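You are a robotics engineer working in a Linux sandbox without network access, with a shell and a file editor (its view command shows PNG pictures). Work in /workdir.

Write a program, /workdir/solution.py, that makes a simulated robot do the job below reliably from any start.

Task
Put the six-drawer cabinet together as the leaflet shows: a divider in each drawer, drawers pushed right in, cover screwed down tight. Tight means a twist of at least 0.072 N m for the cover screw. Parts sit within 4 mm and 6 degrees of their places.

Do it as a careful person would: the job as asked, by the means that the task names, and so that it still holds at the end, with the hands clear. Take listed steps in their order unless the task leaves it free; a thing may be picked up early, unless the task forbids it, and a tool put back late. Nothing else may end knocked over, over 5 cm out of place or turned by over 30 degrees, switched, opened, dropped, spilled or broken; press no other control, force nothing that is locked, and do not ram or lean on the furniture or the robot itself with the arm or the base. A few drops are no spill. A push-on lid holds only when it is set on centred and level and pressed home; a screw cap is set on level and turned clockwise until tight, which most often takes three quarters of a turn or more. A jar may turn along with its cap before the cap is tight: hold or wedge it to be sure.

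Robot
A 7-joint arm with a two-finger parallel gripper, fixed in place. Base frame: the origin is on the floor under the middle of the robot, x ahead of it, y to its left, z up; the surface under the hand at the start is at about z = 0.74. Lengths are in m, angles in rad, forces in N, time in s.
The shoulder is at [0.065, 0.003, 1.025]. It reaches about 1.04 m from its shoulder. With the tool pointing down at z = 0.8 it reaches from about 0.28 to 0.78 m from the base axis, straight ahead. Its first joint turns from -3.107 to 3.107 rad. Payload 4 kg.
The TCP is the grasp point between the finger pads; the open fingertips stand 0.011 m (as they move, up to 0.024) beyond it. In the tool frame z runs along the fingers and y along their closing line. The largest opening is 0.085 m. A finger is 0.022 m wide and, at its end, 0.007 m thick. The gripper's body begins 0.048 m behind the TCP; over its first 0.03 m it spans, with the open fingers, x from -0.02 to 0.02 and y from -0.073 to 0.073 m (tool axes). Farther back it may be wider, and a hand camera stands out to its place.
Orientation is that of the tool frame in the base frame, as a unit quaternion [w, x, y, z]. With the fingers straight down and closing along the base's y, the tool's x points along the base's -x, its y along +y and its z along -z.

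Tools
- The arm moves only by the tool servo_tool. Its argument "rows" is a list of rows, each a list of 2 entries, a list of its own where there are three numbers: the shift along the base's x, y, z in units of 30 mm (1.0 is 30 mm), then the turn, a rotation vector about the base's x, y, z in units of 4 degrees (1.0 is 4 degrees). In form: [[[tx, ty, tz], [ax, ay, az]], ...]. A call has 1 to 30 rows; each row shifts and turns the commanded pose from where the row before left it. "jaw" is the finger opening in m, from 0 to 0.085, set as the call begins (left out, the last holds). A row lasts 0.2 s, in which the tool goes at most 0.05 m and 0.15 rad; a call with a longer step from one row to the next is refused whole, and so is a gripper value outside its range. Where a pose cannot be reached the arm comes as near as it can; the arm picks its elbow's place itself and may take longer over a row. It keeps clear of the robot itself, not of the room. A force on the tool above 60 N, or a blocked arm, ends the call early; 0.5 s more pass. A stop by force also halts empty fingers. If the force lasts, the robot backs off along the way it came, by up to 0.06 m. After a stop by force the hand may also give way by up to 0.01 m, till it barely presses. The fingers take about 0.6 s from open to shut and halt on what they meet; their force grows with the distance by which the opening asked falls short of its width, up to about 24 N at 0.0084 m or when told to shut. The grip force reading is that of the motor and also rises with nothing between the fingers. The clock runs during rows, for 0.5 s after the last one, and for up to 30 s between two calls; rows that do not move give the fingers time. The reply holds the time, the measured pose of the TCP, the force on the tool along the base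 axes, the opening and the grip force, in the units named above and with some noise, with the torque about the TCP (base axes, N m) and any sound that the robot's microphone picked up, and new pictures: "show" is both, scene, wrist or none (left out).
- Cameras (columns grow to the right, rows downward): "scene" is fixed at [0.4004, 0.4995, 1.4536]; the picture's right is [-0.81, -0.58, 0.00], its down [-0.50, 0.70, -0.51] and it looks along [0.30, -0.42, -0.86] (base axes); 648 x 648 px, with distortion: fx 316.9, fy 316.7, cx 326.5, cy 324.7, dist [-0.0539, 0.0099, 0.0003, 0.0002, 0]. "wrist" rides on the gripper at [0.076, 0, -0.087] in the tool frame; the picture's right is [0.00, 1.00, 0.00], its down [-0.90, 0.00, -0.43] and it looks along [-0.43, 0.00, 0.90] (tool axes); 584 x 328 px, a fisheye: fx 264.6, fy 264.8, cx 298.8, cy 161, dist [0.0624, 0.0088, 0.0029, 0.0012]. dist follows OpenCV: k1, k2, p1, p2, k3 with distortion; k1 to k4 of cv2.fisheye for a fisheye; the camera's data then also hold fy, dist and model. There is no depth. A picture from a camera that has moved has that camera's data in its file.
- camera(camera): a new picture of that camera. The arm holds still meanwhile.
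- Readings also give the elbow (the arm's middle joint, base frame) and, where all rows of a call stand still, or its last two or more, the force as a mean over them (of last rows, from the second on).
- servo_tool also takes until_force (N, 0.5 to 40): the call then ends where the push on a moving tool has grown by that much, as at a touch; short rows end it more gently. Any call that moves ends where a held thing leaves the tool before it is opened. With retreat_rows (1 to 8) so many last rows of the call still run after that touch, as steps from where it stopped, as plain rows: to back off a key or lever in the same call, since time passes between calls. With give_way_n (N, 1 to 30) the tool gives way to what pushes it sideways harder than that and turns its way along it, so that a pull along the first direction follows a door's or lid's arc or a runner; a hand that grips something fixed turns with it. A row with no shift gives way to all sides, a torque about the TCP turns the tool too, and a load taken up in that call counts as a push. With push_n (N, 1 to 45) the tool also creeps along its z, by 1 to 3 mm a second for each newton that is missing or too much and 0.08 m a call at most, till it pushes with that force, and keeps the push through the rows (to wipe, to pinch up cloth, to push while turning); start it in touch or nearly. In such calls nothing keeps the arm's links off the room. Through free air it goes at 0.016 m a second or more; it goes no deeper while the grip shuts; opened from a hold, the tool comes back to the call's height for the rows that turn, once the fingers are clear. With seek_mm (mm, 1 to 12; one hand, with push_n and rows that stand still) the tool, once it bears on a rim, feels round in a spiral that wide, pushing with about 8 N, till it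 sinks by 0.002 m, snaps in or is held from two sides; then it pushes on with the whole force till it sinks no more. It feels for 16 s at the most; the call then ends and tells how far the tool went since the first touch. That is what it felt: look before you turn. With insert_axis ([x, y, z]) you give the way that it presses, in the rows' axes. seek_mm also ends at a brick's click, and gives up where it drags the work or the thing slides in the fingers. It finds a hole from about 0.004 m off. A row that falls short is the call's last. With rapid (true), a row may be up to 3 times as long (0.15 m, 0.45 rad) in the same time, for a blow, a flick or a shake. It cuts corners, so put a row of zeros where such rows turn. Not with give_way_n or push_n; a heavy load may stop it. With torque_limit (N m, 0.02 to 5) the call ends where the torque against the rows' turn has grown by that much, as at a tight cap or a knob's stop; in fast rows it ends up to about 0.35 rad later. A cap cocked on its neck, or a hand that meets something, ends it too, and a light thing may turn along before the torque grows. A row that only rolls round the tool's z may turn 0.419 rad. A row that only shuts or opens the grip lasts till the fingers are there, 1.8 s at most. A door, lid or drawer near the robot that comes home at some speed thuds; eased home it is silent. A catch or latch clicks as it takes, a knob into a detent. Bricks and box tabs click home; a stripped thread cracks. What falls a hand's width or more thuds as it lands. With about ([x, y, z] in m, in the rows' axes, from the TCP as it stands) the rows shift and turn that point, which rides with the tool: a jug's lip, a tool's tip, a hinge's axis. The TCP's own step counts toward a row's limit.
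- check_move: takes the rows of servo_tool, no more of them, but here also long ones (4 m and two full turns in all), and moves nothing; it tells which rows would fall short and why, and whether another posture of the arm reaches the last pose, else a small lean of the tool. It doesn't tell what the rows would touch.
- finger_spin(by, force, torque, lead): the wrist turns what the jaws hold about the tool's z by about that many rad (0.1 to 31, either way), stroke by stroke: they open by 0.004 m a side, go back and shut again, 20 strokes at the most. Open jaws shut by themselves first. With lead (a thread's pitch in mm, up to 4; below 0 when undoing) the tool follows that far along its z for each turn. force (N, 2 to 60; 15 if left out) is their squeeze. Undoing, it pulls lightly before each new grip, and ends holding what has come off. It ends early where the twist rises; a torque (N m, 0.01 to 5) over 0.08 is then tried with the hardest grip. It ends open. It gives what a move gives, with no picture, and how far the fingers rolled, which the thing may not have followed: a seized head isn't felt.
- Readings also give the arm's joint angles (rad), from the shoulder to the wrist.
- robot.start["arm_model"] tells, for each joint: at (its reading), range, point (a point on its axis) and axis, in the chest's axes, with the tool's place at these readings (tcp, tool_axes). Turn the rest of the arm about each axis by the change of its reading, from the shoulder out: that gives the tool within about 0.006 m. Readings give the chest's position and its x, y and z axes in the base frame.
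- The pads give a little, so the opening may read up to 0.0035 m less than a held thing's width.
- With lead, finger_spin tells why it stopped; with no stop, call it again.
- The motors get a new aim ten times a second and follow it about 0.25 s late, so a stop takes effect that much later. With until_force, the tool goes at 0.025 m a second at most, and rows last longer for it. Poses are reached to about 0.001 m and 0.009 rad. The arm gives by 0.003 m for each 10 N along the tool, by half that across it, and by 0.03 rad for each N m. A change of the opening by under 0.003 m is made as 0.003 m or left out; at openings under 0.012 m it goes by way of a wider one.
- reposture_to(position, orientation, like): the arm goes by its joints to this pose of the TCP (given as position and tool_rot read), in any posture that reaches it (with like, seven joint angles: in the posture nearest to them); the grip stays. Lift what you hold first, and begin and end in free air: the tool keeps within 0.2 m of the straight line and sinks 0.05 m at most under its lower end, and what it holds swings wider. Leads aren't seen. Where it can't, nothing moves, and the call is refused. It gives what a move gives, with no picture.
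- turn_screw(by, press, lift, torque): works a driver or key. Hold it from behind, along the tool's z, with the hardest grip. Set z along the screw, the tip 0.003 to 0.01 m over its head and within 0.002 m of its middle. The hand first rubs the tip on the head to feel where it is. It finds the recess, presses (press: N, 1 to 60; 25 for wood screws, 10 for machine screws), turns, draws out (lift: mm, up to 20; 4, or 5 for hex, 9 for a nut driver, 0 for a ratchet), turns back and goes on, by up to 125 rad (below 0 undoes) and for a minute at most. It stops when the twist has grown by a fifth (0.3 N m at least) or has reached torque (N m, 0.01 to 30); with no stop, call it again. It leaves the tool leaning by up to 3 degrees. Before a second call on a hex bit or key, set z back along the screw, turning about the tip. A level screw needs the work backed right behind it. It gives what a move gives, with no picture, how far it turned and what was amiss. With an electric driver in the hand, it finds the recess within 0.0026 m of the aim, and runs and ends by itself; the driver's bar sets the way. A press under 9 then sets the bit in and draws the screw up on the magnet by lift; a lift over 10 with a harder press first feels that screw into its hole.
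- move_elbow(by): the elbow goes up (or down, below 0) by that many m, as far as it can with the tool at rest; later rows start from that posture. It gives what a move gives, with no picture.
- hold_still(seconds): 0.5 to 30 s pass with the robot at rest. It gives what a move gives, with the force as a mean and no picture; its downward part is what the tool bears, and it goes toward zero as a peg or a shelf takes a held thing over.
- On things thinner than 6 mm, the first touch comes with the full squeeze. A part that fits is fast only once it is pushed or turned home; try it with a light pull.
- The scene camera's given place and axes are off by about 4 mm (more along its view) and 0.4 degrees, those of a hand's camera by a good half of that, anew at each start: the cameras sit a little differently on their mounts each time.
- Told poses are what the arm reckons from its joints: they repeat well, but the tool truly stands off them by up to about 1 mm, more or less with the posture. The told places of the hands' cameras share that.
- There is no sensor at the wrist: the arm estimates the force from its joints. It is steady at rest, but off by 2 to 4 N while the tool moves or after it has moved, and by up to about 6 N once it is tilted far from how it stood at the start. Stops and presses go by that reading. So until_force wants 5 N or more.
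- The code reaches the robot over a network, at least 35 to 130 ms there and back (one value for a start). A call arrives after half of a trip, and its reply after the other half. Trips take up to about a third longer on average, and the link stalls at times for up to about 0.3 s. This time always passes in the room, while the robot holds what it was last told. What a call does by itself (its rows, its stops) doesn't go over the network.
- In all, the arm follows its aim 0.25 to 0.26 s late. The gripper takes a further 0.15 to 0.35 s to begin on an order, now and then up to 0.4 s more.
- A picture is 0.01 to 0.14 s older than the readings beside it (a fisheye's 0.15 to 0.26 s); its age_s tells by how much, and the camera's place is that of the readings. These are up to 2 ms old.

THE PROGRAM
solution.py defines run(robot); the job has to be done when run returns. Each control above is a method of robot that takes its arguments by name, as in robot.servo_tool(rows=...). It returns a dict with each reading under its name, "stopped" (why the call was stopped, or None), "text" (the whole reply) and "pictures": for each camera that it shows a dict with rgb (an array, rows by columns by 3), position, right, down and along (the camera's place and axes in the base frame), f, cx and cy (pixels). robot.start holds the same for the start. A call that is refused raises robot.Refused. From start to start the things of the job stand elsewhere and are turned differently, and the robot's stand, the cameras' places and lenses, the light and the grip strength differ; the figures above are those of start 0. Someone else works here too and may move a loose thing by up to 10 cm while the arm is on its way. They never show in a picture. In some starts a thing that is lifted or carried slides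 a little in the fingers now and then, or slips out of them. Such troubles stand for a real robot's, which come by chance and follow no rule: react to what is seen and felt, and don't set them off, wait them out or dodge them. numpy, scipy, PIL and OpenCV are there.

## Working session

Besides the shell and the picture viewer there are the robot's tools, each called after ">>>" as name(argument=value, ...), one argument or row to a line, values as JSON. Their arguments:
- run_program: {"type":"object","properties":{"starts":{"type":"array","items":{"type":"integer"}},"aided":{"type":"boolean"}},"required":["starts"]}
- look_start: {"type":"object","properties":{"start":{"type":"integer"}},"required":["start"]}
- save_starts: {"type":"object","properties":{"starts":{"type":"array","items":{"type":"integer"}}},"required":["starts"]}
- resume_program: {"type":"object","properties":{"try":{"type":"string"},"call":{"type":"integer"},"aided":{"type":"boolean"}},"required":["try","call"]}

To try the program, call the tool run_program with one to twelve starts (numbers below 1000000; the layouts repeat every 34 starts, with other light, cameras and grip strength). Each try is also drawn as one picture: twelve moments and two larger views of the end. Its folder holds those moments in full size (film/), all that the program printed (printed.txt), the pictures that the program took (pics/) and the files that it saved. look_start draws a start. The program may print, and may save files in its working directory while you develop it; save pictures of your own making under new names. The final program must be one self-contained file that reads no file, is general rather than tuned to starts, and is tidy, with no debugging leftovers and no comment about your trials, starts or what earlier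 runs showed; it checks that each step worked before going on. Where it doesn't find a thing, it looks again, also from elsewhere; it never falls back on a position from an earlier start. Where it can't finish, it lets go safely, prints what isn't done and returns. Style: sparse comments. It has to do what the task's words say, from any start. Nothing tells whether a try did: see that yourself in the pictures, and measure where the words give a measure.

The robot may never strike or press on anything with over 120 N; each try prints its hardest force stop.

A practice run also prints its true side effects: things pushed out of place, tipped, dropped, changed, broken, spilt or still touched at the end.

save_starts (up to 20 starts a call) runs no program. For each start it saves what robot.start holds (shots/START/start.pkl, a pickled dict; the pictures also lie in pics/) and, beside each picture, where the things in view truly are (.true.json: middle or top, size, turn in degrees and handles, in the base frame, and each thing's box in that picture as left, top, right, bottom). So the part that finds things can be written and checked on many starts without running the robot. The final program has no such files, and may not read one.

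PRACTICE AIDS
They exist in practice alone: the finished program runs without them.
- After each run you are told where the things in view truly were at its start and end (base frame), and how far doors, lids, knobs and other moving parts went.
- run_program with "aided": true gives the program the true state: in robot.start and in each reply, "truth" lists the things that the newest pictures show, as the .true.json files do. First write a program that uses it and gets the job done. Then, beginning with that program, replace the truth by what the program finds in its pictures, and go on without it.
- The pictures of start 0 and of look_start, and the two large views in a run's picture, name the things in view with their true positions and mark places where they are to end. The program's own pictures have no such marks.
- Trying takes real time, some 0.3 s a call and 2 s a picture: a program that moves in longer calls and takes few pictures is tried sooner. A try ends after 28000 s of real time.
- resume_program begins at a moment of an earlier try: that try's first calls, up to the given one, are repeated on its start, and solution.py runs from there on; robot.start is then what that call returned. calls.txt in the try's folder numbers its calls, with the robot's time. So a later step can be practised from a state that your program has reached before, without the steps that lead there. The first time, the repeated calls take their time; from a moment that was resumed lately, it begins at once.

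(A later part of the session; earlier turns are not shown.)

```bash
cd /workdir && cat src/a_geom.py src/b_arm.py src/c_parts.py
```

```text
"""Assembles the six-drawer cabinet: parts are located by fitting box models to the wrist camera's pictures."""
import copy
import functools
import itertools

import cv2
import numpy as np
from numpy.linalg import inv
from scipy import ndimage
from scipy.spatial import cKDTree
from scipy.spatial.transform import Rotation

MM = 1e-3
DEG = np.pi / 180
UP = np.array([0.0, 0.0, 1.0])


# ---------------------------------------------------------------- poses (4 x 4 matrices)

def pose(at=(0, 0, 0), axes=None):
    T = np.eye(4)
    T[:3, 3] = at
    if axes is not None:
        T[:3, :3] = axes
    return T


def shift(x=0.0, y=0.0, z=0.0):
    return pose((x, y, z))


def turn(x=0.0, y=0.0, z=0.0):
    return pose(axes=cv2.Rodrigues(np.array([x, y, z], float))[0])


def flat(x, y, z, yaw):
    return shift(x, y, z) @ turn(z=yaw)


def apply(T, points):
    return np.asarray(points) @ T[:3, :3].T + T[:3, 3]


def rotvec(T):
    return Rotation.from_matrix(T[:3, :3]).as_rotvec()


def yaw_of(T):
    return np.arctan2(T[1, 0] - T[0, 1], T[0, 0] + T[1, 1])


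def wrap(angle):
    return (angle + np.pi) % (2 * np.pi) - np.pi


def unit(v):
    return v / np.maximum(np.linalg.norm(v, axis=-1, keepdims=True), 1e-12)


def gap(A, B):
    """Distance and angle between two poses."""
    return np.linalg.norm(A[:3, 3] - B[:3, 3]), np.linalg.norm(rotvec(inv(A) @ B))


def nudge(T, step, pivot):
    """T shifted by step[:3] and turned by step[3:], both in the axes of the pose pivot."""
    return pivot @ pose(step[:3]) @ turn(*step[3:]) @ inv(pivot) @ T


DOWN, ABOUT = turn(y=np.pi), turn(z=np.pi)
MOUNT = pose((0.0756, 0.0, -0.0868), np.array([[0, -0.90260, -0.43048], [1, 0, 0], [0, -0.43048, 0.90260]]))


# ---------------------------------------------------------------- shapes

class Shape:
    """Boxes (x0, x1, y0, y1, z0, z1) and level rings (x, y, z, radius) in mm, with points along their edges."""

    def __init__(self, boxes, rings=(), hidden=(), step=2.5):
        drawn = np.sort(np.array(boxes, float).reshape(-1, 3, 2), axis=2) * MM
        self.boxes = np.concatenate([drawn, np.sort(np.array(hidden, float).reshape(-1, 3, 2), axis=2) * MM])
        self.low, self.high = self.boxes[:, :, 0].min(0), self.boxes[:, :, 1].max(0)
        self.centre = (self.low + self.high) / 2
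        points, tangents = [], []
        for box, axis in itertools.product(drawn, range(3)):
            length = box[axis, 1] - box[axis, 0]
            if length < 4 * MM and len(drawn) > 1:
                continue
            spots = np.linspace(0.4, 0.6, 7) if length < 4 * MM else np.linspace(0, 1, max(3, int(length / step / MM) + 1))[1:-1]
            a, b = np.delete(np.eye(3), axis, 0)
            for i, j in itertools.product((0, 1), repeat=2):
                line = np.outer(box[axis, 0] + length * spots, np.eye(3)[axis])
                line += a * (box[:, i] @ a) + b * (box[:, j] @ b)
                filled = [inside(self.boxes, line + 5e-5 * (u * a + v * b)) for u in (-1, 1) for v in (-1, 1)]
                line = line[np.sum(filled, 0) % 2 == 1]
                points.append(line)
                tangents.append(np.tile(np.eye(3)[axis] * length, (len(line), 1)))
        for x, y, z, radius in rings:
            t = np.arange(12) * np.pi / 6
            points.append(np.c_[x + radius * np.cos(t), y + radius * np.sin(t), z + 0 * t] * MM)
            tangents.append(np.c_[-np.sin(t), np.cos(t), 0 * t] * radius * MM)
        self.points, self.tangents = np.concatenate(points), np.concatenate(tangents)
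        self.corners = np.array(list(itertools.product(*zip(self.low, self.high))))
        self.skin = np.concatenate([self.points] + [list(itertools.product(*box)) for box in self.boxes])

    def covers(self, points, margin=0.0):
        return ((points[:, :2] > self.low[:2] - margin) & (points[:, :2] < self.high[:2] + margin)).all(1)

    def outline(self, eye):
        """The edge points in sight of the eye, with tangents as long as the edges run straight."""
        seen = ~hides(self.boxes, eye, self.points)
        return self.points[seen], self.tangents[seen]

    def only(self, chosen):
        part = copy.copy(self)
        part.points, part.tangents = self.points[chosen], self.tangents[chosen]
        return part

    def bearing(self, shape, T):
        """The shape together with another that stands square on it."""
        both, T = copy.copy(self), pose(T[:3, 3], np.round(T[:3, :3]))
        boxes = np.sort(apply(T, shape.boxes.transpose(0, 2, 1)).transpose(0, 2, 1), axis=2)
        both.boxes, both.points = np.concatenate([self.boxes, boxes]), np.concatenate([self.points, apply(T, shape.points)])
        both.tangents = np.concatenate([self.tangents, shape.tangents @ T[:3, :3].T])
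        return both

    def marks(self):
        """The shape with only those edges that tell its front from its back."""
        return self.only(cKDTree(self.points * [-1, -1, 1]).query(self.points)[0] > 1.8 * MM)


class Turned(Shape):
    """Cylinders (radius, z0, z1 in mm) about the z axis."""

    def __init__(self, cylinders):
        super().__init__([[-0.7 * r, 0.7 * r, -0.7 * r, 0.7 * r, z0, z1] for r, z0, z1 in cylinders])
        self.cylinders = np.array(cylinders) * MM

    def outline(self, eye):
        t = np.arctan2(eye[1], eye[0]) + np.arange(24) * np.pi / 12
        out, along = np.c_[np.cos(t), np.sin(t), 0 * t], np.c_[-np.sin(t), np.cos(t), 0 * t]
        points, tangents = [], []
        for radius, z0, z1 in self.cylinders:
            for z, faced in ((z0, eye[2] < z0), (z1, eye[2] > z1)):
                rim = np.flatnonzero((out @ eye > 0) != faced)[::1 + (radius < 3 * MM)]
                points.append(radius * out[rim] + z * UP)
                tangents.append(radius * along[rim])
            for side in out[[6, 18]]:
                points.append(radius * side + np.arange(z0 + MM, z1 - MM / 2, MM)[:, None] * UP)
                tangents.append(np.tile((z1 - z0) * UP, (len(points[-1]), 1)))
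        points, tangents = np.concatenate(points), np.concatenate(tangents)
        seen = ~hides(self.boxes, eye, points) & ~hides(self.boxes, 2 * points.mean(0) - eye, points)
        return points[seen], tangents[seen]


class Lines:
    """Straight edges (two ends in mm) and their mirror images in y, never hidden."""

    def __init__(self, ends):
        ends = np.concatenate([ends, np.array(ends) * [1, -1, 1]]) * MM
        self.points = np.concatenate([np.linspace(a, b, 6) for a, b in ends])
        self.tangents = np.repeat(ends[:, 1] - ends[:, 0], 6, 0)

    def outline(self, eye):
        return self.points, self.tangents


def inside(boxes, points, margin=0.0):
    p = points[:, None, :]
    return ((p > boxes[:, :, 0] - margin) & (p < boxes[:, :, 1] + margin)).all(2).any(1)


def hides(boxes, eye, points):
    """Which points the boxes hide from the eye."""
    hidden = np.zeros(len(points), bool)
    tried = hides(np.c_[boxes.min((0, 2)), boxes.max((0, 2))][None], eye, points) if len(boxes) > 1 else ~hidden
    ray = points[tried] - eye
    ray[ray == 0] = 1e-12
    end, slope = 1 - 3e-4 / np.linalg.norm(ray, axis=1), (1 / ray).T.copy()
    for box in boxes + [2e-5, -2e-5] - eye[:, None] if len(ray) else ():
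        a, b = box[:, :1] * slope, box[:, 1:] * slope
        enter, leave = np.minimum(a, b).max(0), np.maximum(a, b).min(0)
        hidden[tried] |= (enter < leave) & (leave > 0) & (enter < end)
    return hidden


def mirrored(items, axes='x'):
    """Boxes together with their mirror images."""
    items = [list(item) for item in items]
    for axis in axes:
        k = 2 * 'xy'.index(axis)
        items += [item[:k] + [-item[k + 1], -item[k]] + item[k + 2:] for item in items]
    return items


# ---------------------------------------------------------------- the arm

class Kinematics:
    def __init__(self, start):
        model, chest = start['arm_model'], np.array(start['chest axes'], float).T
        self.range = np.array(model['range'])
        self.points = np.array(model['point']) @ chest.T + start['chest position']
        self.axes = unit(np.array(model['axis']) @ chest.T)
        self.tool = pose(chest @ model['tcp'] + start['chest position'], chest @ np.array(model['tool_axes']).T)
        self.shoulder = np.r_[self.points[0, :2], self.points[1, 2]]
        self.hand = np.linalg.norm(self.tool[:3, 3] - self.points[5])
        self.span = np.linalg.norm(self.points[[3, 5]] - [self.shoulder, self.points[3]], axis=1).sum()

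    def polar(self, p):
        d = p[:2] - self.shoulder[:2]
        return np.hypot(*d), np.arctan2(d[1], d[0])

    def spare(self, T):
        """How much farther the arm could stretch at this pose."""
        return self.span - np.linalg.norm(T[:3, 3] - self.hand * T[:3, 2] - self.shoulder)

    def joints(self, T):
        """Joint angles for a pose, with the elbow up."""
        wrist = T[:3, 3] - self.hand * T[:3, 2]
        radius, bearing = self.polar(wrist)
        upper = np.linalg.norm(self.points[3] - self.shoulder)
        fore = self.span - upper
        d = min(np.linalg.norm(wrist - self.shoulder), self.span - 1e-4)
        elbow = np.arccos(np.clip((d * d - upper ** 2 - fore ** 2) / (2 * upper * fore), -1, 1))
        lift = np.arctan2(radius, wrist[2] - self.shoulder[2]) - np.arctan2(fore * np.sin(elbow), upper + fore * np.cos(elbow))
        R = inv(turn(z=bearing) @ turn(y=lift + elbow)) @ T @ turn(z=np.pi)
        return np.array([bearing, lift, 0, elbow, -np.arctan2(R[1, 2], R[0, 2]),
                         np.arccos(np.clip(R[2, 2], -1, 1)), -np.arctan2(R[2, 1], -R[2, 0])])

    def winding(self, T):
        """How far the tool is turned about its own axis, counted on beyond a half turn."""
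        q = self.joints(T)
        back = np.pi * np.round(q[4] / np.pi) * (q[5] < 0.5)
        return q[0] + (q[4] - back) * np.cos(q[5]) + wrap(q[6] + back)

    def strain(self, T):
        """Grows from zero as a pose nears the arm's limits; over 1 it is hardly within reach."""
        q = self.joints(T)
        margin = np.minimum(q - self.range[:, 0], self.range[:, 1] - q)
        return max(0, 1 - (self.spare(T) - 0.008) / 0.03, 1 - margin[[1, 3, 5]].min() / 0.25, 1.1 - margin[6] / 0.6,
                   1.5 - q[5] / 0.35, (abs(q[4]) - 1.4) / 0.6)


def lean_and_yaw(T):
    """A tool's orientation as a yaw from DOWN and a lean that follows it."""
    axis = np.cross(-UP, T[:3, 2])
    lean = unit(axis) * np.arctan2(np.linalg.norm(axis), -T[2, 2])
    return lean, yaw_of(turn(*-lean) @ T @ DOWN)


def tool_pose(at, yaw, lean=(0, 0, 0)):
    return pose(at) @ turn(*lean) @ turn(z=yaw) @ DOWN


class Arm:
    def __init__(self, robot):
        self.robot, self.kin, self.path = robot, Kinematics(robot.start), []
        self.note(robot.start)

    def note(self, reply, aim=None, free=False):
        """Takes in a reply. Rows go on from the commanded pose, which the measured one scatters about."""
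        w, x, y, z = reply['tool_rot']
        self.tool = pose(reply['position'], Rotation.from_quat([x, y, z, w]).as_matrix())
        if aim is None or reply['stopped'] or gap(aim, self.tool)[0] > 6 * MM or gap(aim, self.tool)[1] > 3 * DEG:
            self.aim, self.readings = self.tool, 1
        elif not free:
            self.aim = aim
        else:
            self.readings = min(self.readings + 1, 6)
            self.aim = nudge(aim, np.r_[apply(inv(aim), self.tool[:3, 3]), rotvec(inv(aim) @ self.tool)] / self.readings, aim)
        self.joints, self.force = np.array(reply['joint angles']), np.array(reply['force'])
        self.width, self.stopped, self.reply = reply['width'], reply['stopped'], reply
        return reply

    def between(self, A, B, pace, spin):
        """Poses on the way from A to B; the wrist turns the way that its last joint allows."""
        (lean_a, yaw_a), (lean_b, yaw_b) = lean_and_yaw(A), lean_and_yaw(B)
        sweep = wrap(yaw_b - yaw_a)
        if abs(sweep) > 0.3:
            needed = self.kin.winding(B) - self.kin.winding(A)
            if gap(A, self.aim)[1] < DEG:
                needed -= 2 * np.pi * np.round((self.joints[6] - self.kin.joints(A)[6]) / (2 * np.pi))
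            sweep = needed + wrap(sweep - needed)
        count = int(max(np.linalg.norm(B[:3, 3] - A[:3, 3]) / pace,
                        np.hypot(sweep, np.linalg.norm(lean_b - lean_a)) / spin)) + 1
        return [tool_pose(A[:3, 3] + t * (B[:3, 3] - A[:3, 3]), yaw_a + t * sweep, lean_a + t * (lean_b - lean_a))
                for t in np.arange(1, count + 1) / count]

    def move(self, *goals, pace=0.04, spin=0.11, rest=0, show='none', **options):
        """Goes through the poses in straight lines; False if the arm was stopped on the way."""
        path = [self.aim]
        for goal in goals:
            path += self.between(path[-1], goal, pace, spin)
        self.path = path = path + path[-1:] * rest
        rows = [[((B[:3, 3] - A[:3, 3]) / 0.03).tolist(), (rotvec(B @ inv(A)) / (4 * DEG)).tolist()]
                for A, B in zip(path, path[1:])]
        for i in range(0, len(rows), 30):
            reply = self.robot.servo_tool(rows=rows[i:i + 30], show=show if i + 30 >= len(rows) else 'none', **options)
            end = path[min(i + 30, len(rows))]
            self.note(reply, end, bool(goals) and 'until_force' not in options)
            if not self.stopped and (gap(end, self.tool)[0] > 8 * MM or gap(end, self.tool)[1] > 4 * DEG):
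                self.stopped = 'it fell short'
            if self.stopped:
                return False
        return True

    def way_back(self):
        """The last few poses that the tool has passed, the latest first."""
        passed = np.argmin([np.dot(gap(T, self.tool), (1, 0.2)) for T in self.path])
        return self.path[max(0, passed - 4):passed][::-1]

    def settle(self, goal, points, tolerance):
        """The joints move in small jumps: eases the pose on till points that ride with the tool stand near their aims."""
        for _ in range(10):
            if np.linalg.norm((apply(goal, points) - apply(self.tool, points))[:, :2], axis=1).max() < tolerance:
                break
            step = np.r_[apply(inv(self.tool), goal[:3, 3]), rotvec(inv(self.tool) @ goal)]
            self.move(nudge(self.aim, 0.3 * step, self.aim))

    def reposture(self, T):
        x, y, z, w = Rotation.from_matrix(T[:3, :3]).as_quat().tolist()
        self.note(self.robot.reposture_to(position=T[:3, 3].tolist(), orientation=[w, x, y, z],
                                          like=self.kin.joints(T).tolist()))

    def open(self, width, show='none'):
        self.note(self.robot.servo_tool(rows=[[[0, 0, 0], [0, 0, 0]]], jaw=float(width), show=show), self.aim)

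    def within_reach(self, T):
        """The pose, drawn toward the shoulder as far as the arm needs."""
        while self.kin.polar(T[:3, 3])[0] > 0.2 and (self.kin.spare(T) < 0.012 or self.kin.joints(T)[5] > self.kin.range[5, 1] - 0.08):
            T = pose(0.004 * unit((self.kin.shoulder - T[:3, 3]) * [1, 1, 0])) @ T
        return T

    def route(self, goal, rise):
        """Poses that lead up, round the shoulder and over to the goal; rise tells how far a pose is too low."""
        def raised(T):
            return self.within_reach(shift(z=max(0, rise(T))) @ T)

        above = [raised(self.aim), raised(goal)]
        (radius_a, bearing_a), (radius_b, bearing_b) = (self.kin.polar(T[:3, 3]) for T in above)
        steps = self.between(*above, 0.03, 0.1)
        for i, T in enumerate(steps[:-1], 1):
            t = i / len(steps)
            radius = radius_a + t * (radius_b - radius_a)
            radius -= max(0, radius - 0.55) * min(1, abs(bearing_b - bearing_a) / 0.6) * np.sin(np.pi * t)
            bearing = bearing_a + t * (bearing_b - bearing_a)
            T[:2, 3] = self.kin.shoulder[:2] + radius * np.array([np.cos(bearing), np.sin(bearing)])
        return above[:1] + [raised(T) for T in steps] + [goal]


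# ---------------------------------------------------------------- the parts (mm, origin at the middle of the foot)

BAYS = (-0.057, 0.0, 0.057)
DRAWER_HOME = -0.0003
SLOTS = [(i - 2.5) * 34 for i in range(6)]
LANDS = [-102.6] + [y + side for y in SLOTS for side in (-2.2, 2.2)] + [102.6]

FRAME = Shape([[-100, 100, -57.8, 57.8, 4, 15.6]]
              + mirrored([[87.9, 100, -57.8, 57.8, 15.6, 88], [84.25, 87.9, -54.5, 48.5, 15.6, 49.8],
                          [27.2, 29.9, -53.75, 48.3, 15.6, 49.8]])
              + mirrored([[84.25, 87.9, 54.5, 57.8, 15.6, 88]], 'xy'),
              rings=[(x, 0, 88, 2.67) for x in (-94, 94)], hidden=mirrored([[92, 96, 38, 42, 88, 92]], 'xy'))
COVER = Shape([[-100, 100, -58, 58, 2, 7]], rings=[(x, y, 7, 2.65) for x in (-94, 94) for y in (-40, 0, 40)],
              hidden=[[-52, 52, -6, 6, 7, 44], [-80, 80, -45, 45, 0, 2]])
SHELF = Shape([[-87, 87, -51, 51, 0, 3.5]] + mirrored([[27.2, 29.9, -51, 51, 3.5, 36.8], [84.4, 87, -51, 51, 3.5, 36.8]]))
PANEL = Shape([[-87, 87, -1.8, 1.8, 0, 71]], step=5)
STAND = Shape([[-70, 70, -19.8, 19.8, 0, 5]] + mirrored([[-70, 70, 2.2, 19.8, 5, 20]], 'y'))
DRAWER = Shape([[-26, 26, -50, 50, 0, 3.3], [-11, 11, -63, -50, 4, 13.5]] + mirrored([[23.4, 26, -50, 50, 3.3, 32]])
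               + mirrored([[-23.4, 23.4, 47.4, 50, 3.3, 32]], 'y'), hidden=mirrored([[20.5, 23.4, 2, 4.5, 3.3, 30]], 'xy'))
DIVIDER = Shape([[-22.5, 22.5, -1.5, 1.5, 0, 27]], step=3)
RACK = Shape([[-29.8, 29.8, -102.6, 102.6, 0, 5], [-29.8, 29.8, 102.6, 145, 0, 12.9]]
             + [[-29.8, 29.8, a, b, 5, 13.6] for a, b in zip(LANDS[::2], LANDS[1::2])])
SCREW = Turned([(2.1, 0, 13.5), (4.15, 13.5, 17.5)])
HEAD = Turned([(4.15, 0, 0)])
PADS = Lines([[(-10.9, 42.6, -22), (-10.9, 42.6, 5)], [(-6, 42.6, 11), (6, 42.6, 11)], [(11, 45.5, 7.3), (11, 48, 7.3)],
              [(11, 44.1, -22), (11, 44.1, 5)], [(11, 49.2, -22), (11, 49.2, 5)], [(11, 45.5, -26.4), (11, 48, -26.4)]])


def fingertip(width):
    """How far the fingertips stand beyond the TCP."""
    return 0.0242 - 0.05715 * (1 - np.sqrt(1 - (width / 0.1143 - 0.087) ** 2))


def finger_boxes(width):
    half, tip = width * 500, fingertip(width) / MM
    boxes = mirrored([[-11.5, 11.5, half - 0.5, half + 8, tip - 38, tip + 0.5],
                      [-14, 14, half + 2, half + 17, tip - 48, tip - 22],
                      [-20, 20, 0.6 * half, half + 30, -48, tip - 42]], 'y') + [[-22, 22, -73, 73, -80, -48]]
    return np.array(boxes).reshape(-1, 3, 2) * MM


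@functools.cache
def hand(width):
    """Boxes round the fingers, the gripper's body, the camera and the wrist, and points all over them."""
    rear = np.array([[-42, 42, -48, 48, -170, -85], [42, 102, -40, 40, -130, -78], [-42, 42, -42, 42, -350, -190]])
    boxes = np.concatenate([finger_boxes(width), rear.reshape(-1, 3, 2) * MM])
    spots = [[np.linspace(a, b, 2 + int((b - a) / (0.007 - 0.12 * min(0, box[2, 1])))) for a, b in box] for box in boxes]
    return boxes, np.concatenate([list(itertools.product(*axes)) for axes in spots])


def contacts(shape, T, width, margins):
    """For each margin, how many points of a shape and of the hand, at pose T in its frame, are that near the other."""
    boxes, points = hand(width)
    points = apply(T, points)
    points = points[inside(np.c_[shape.low, shape.high][None], points, 0.015)]
    edges = apply(inv(T), shape.skin) if len(points) else points
    return np.array([inside(shape.boxes, points, margin).sum() + inside(boxes, edges, margin).sum() for margin in margins])


class Grip:
    """A pinch: the fingertips' pose in a part's frame, the thickness there, and what speaks against it."""

    def __init__(self, tip, width, cost, sort=None):
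        self.width, self.opening, self.cost, self.sort = width, min(width + 0.015, 0.085), cost, sort
        self.pose = tip @ shift(z=-fingertip(width))

    def suits(self, place, floor):
        """Whether the hand comes from above and clears the floor when the part has this pose."""
        T = place @ self.pose
        return T[2, 2] < -0.4 and (hand(self.width)[1] @ T[2, :3]).min() + T[2, 3] > floor - 0.7 * MM


def grips(at, yaws, thick, leans=(0,)):
    """Pinches from above with the fingertips at a point (mm), leaning about the closing line."""
    return [Grip(flat(*np.array(at) * MM, yaw * DEG) @ turn(y=lean * DEG) @ DOWN, thick * MM, abs(lean) / 25)
            for yaw in yaws for lean in leans]


@functools.cache
def pinches(kind):
    """Grips from all round across each of a kind's bars: deep, shallow, or with the tips flush with a far face."""
    found = []
    for bar, (axis, box) in enumerate(kind.bars):
        box = np.reshape(box, (3, 2)) * MM
        across, *plane = np.roll(np.eye(3), -'xyz'.index(axis), 0)
        half, plane = np.ptp(box, axis=1) / 2, np.array(plane)
        face = np.array(list(itertools.product(np.arange(-29, 30, 2) / 30, repeat=2))) @ (plane * half)
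        for angle in range(0, 360, 15):
            z = np.array([np.cos(angle * DEG), np.sin(angle * DEG)]) @ plane
            x = np.cross(across, z)
            for side in np.linspace(-1, 1, 11) * max((face @ x).max(), 0.018):
                strip = face[np.abs(face @ x - side) < 0.0105] @ z
                if not len(strip):
                    continue
                flush = [(abs(n) @ half - 0.0003 - side * (n @ x) - 0.011 * abs(n @ x)) / (n @ z)
                         for n in np.r_[plane, -plane] if n @ z > 0.3]
                for depth in {round(min(d, strip.min() + 0.016), 4) for d in flush + [1, strip.min() + 0.007]}:
                    area = np.sum(strip < depth) * np.prod(plane @ half) / (15 * MM) ** 2
                    tip = pose(box.mean(1) + side * x + depth * z, np.c_[x, across, z])
                    lever = np.linalg.norm(plane @ (tip[:3, 3] - apply(kind.bar_frame, kind.shape.centre)))
                    for back in (0, 1) if area > 3 else ():
                        cost = 1.2 / np.sqrt(area) + kind.heft * lever
                        found.append(Grip(inv(kind.bar_frame) @ tip @ turn(z=back * np.pi), 2 * half @ across, cost, (bar, angle, back)))
    return [grip for grip in found if kind.shape is SCREW
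            or not any(contacts(kind.shape, grip.pose, width, [0]) for width in (grip.opening, grip.width + 0.0015))]


def resting(shape, *turns, sunk=0.0):
    """The shape after each of these turns (degrees about x and y), on the level z = 0 with its centre over the origin."""
    turns = [turn(x * DEG, y * DEG) for x, y in turns]
    return [shift(*-apply(R, shape.centre)[:2], -apply(R, shape.corners)[:, 2].min() - sunk) @ R for R in turns]


class Kind:
    """What a part looks like from above, how it is held to fit it, where else it can be pinched, and how it can rest.

    The stances come in ranks, the proper one first; those that are sunk stand in a slot of the holder.
    """

    def __init__(self, shape, colour, levels=(), holds=(), bars=(), stances=None, even=True, holder=None, heft=6):
        self.shape, self.colour, self.levels, self.grips, self.bars = shape, colour, levels, holds, bars
        self.even, self.holder, self.heft = even, holder, heft
        self.foot = shape.boxes[0] if shape is DRAWER else np.c_[shape.low, shape.high]
        self.stances = stances or [[np.eye(4)]]
        self.bar_frame = LYING if shape is SCREW else np.eye(4)


def drawer_kind(colour):
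    bars = [('x', [-26, 26, -50, 50, 0, 32]), ('z', [-26, 26, -50, 50, 0, 32]), ('x', [-11, 11, -63, -50, 4, 13.5])]
    bars += [('x', wall) for wall in mirrored([[23.4, 26, -50, 50, 0, 32]])]
    bars += [('y', wall) for wall in mirrored([[-26, 26, 47.4, 50, 0, 32]], 'y')]
    return Kind(DRAWER, colour, (0.003, 0.028), grips((0, -48.7, 18), (0, 180), 2.6), bars,
                [[np.eye(4)], resting(DRAWER, (0, 90), (0, -90), (-90, 0))], even=False)


SLIGHT = range(-20, 21, 10)
LYING = shift(-0.0087, 0, 0.0021) @ turn(y=81 * DEG)
KINDS = {
    'frame': Kind(FRAME, 'teal', (0.015, 0.045), bars=[('x', [-29.9, 29.9, -40, 40, 15.6, 49.8])], even=False, heft=40),
    'cover': Kind(COVER, 'teal', (0.005,), grips((0, 0, 26), (0, 180), 12, SLIGHT),
                  [('y', [-50, 50, -6, 6, 20, 44]), ('z', [-100, 100, -58, 58, 2, 7])], heft=15),
    'blue drawer': drawer_kind('blue'),
    'yellow drawer': drawer_kind('yellow'),
    'rack': Kind(RACK, 'wood', (0.003, 0.015), even=False),
    'stand': Kind(STAND, 'wood', (0.003, 0.015)),
    'shelf': Kind(SHELF, 'grey', (0.003, 0.015), grips((0, 0, 15), (90, 270), 59.8, SLIGHT),
                  [('x', [a, b, -51, 51, 0, 36.8]) for a, b in ((-29.9, 29.9), (27.2, 29.9), (-29.9, -27.2), (84.4, 87), (-87, -84.4))],
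                  [[np.eye(4)], resting(SHELF, (90, 0), (-90, 0))], heft=12),
    # The panel is held off its middle, so that the camera looks down past one end.
    'back panel': Kind(PANEL, 'wood', (),
                       [grips((side * max(0, 22 + 2.1 * lean), 0, 48), [90 + side * 90], 3.6, [lean])[0]
                        for side in (-1, 1) for lean in SLIGHT],
                       [(axis, [-87, 87, -1.8, 1.8, 0, 71]) for axis in 'yz'],
                       [resting(PANEL, (0, 0), (180, 0), sunk=0.014), resting(PANEL, (0, 90), (0, -90), sunk=0.014),
                        resting(PANEL, (90, 0), (-90, 0))], holder='stand', heft=12),
    'divider': Kind(DIVIDER, 'grey', (), grips((0, 0, 13), (0, 180), 3), [(axis, [-22.5, 22.5, -1.5, 1.5, 0, 27]) for axis in 'xyz'],
                    [resting(DIVIDER, (0, 0), (180, 0), sunk=0.0055), resting(DIVIDER, (90, 0), (-90, 0))], holder='rack'),
    # A lying screw is taken by its head between the pads' corners, which leaves its tip free.
    'screw': Kind(SCREW, 'grey', (), grips((0, 0, 12.5), range(0, 360, 30), 8.5) + grips((-6.7, 0, 10.6), [0], 8.5, [-18]),
                  [('y', [4, 9, -4.25, 4.25, 0, 6.5]), ('x', [-8.9, 8.9, -2.1, 2.1, 0, 4.2])], [[LYING]]),
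}
SEATS = {'stand': [shift(z=0.005)], 'rack': [shift(0, y * MM, 0.005) for y in SLOTS]}
TOPS = {'stand': 0.02, 'rack': 0.0136, 'cover': 0.007}


class Part:
    def __init__(self, name, place=np.eye(4), base=None):
        self.name, self.kind, self.shape, self.pose = name, KINDS[name], KINDS[name].shape, place
        self.base, self.load = None, []
        self.fallen, self.misses, self.tries = False, 0, []
        self.rest_on(base)

    def move_to(self, place):
        for part in self.load:
            part.move_to(place @ inv(self.pose) @ part.pose)
        self.pose = place

    def rest_on(self, base):
        if self.base:
            self.base.load.remove(self)
        self.base = base
        if base:
            base.load.append(self)

    def root(self):
        return self.base.root() if self.base else self

    def family(self):
        return [self] + [part for rider in self.load for part in rider.family()]

    def whole(self):
        shape = self.shape
        for part in self.family()[1:]:
            if part.shape is not SCREW:
                shape = shape.bearing(part.shape, inv(self.pose) @ part.pose)
        return shape

    @property
    def fitted(self):
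        return self.base is not None and self.base.name not in SEATS

    @property
    def centre(self):
        return apply(self.pose, self.shape.centre)
```

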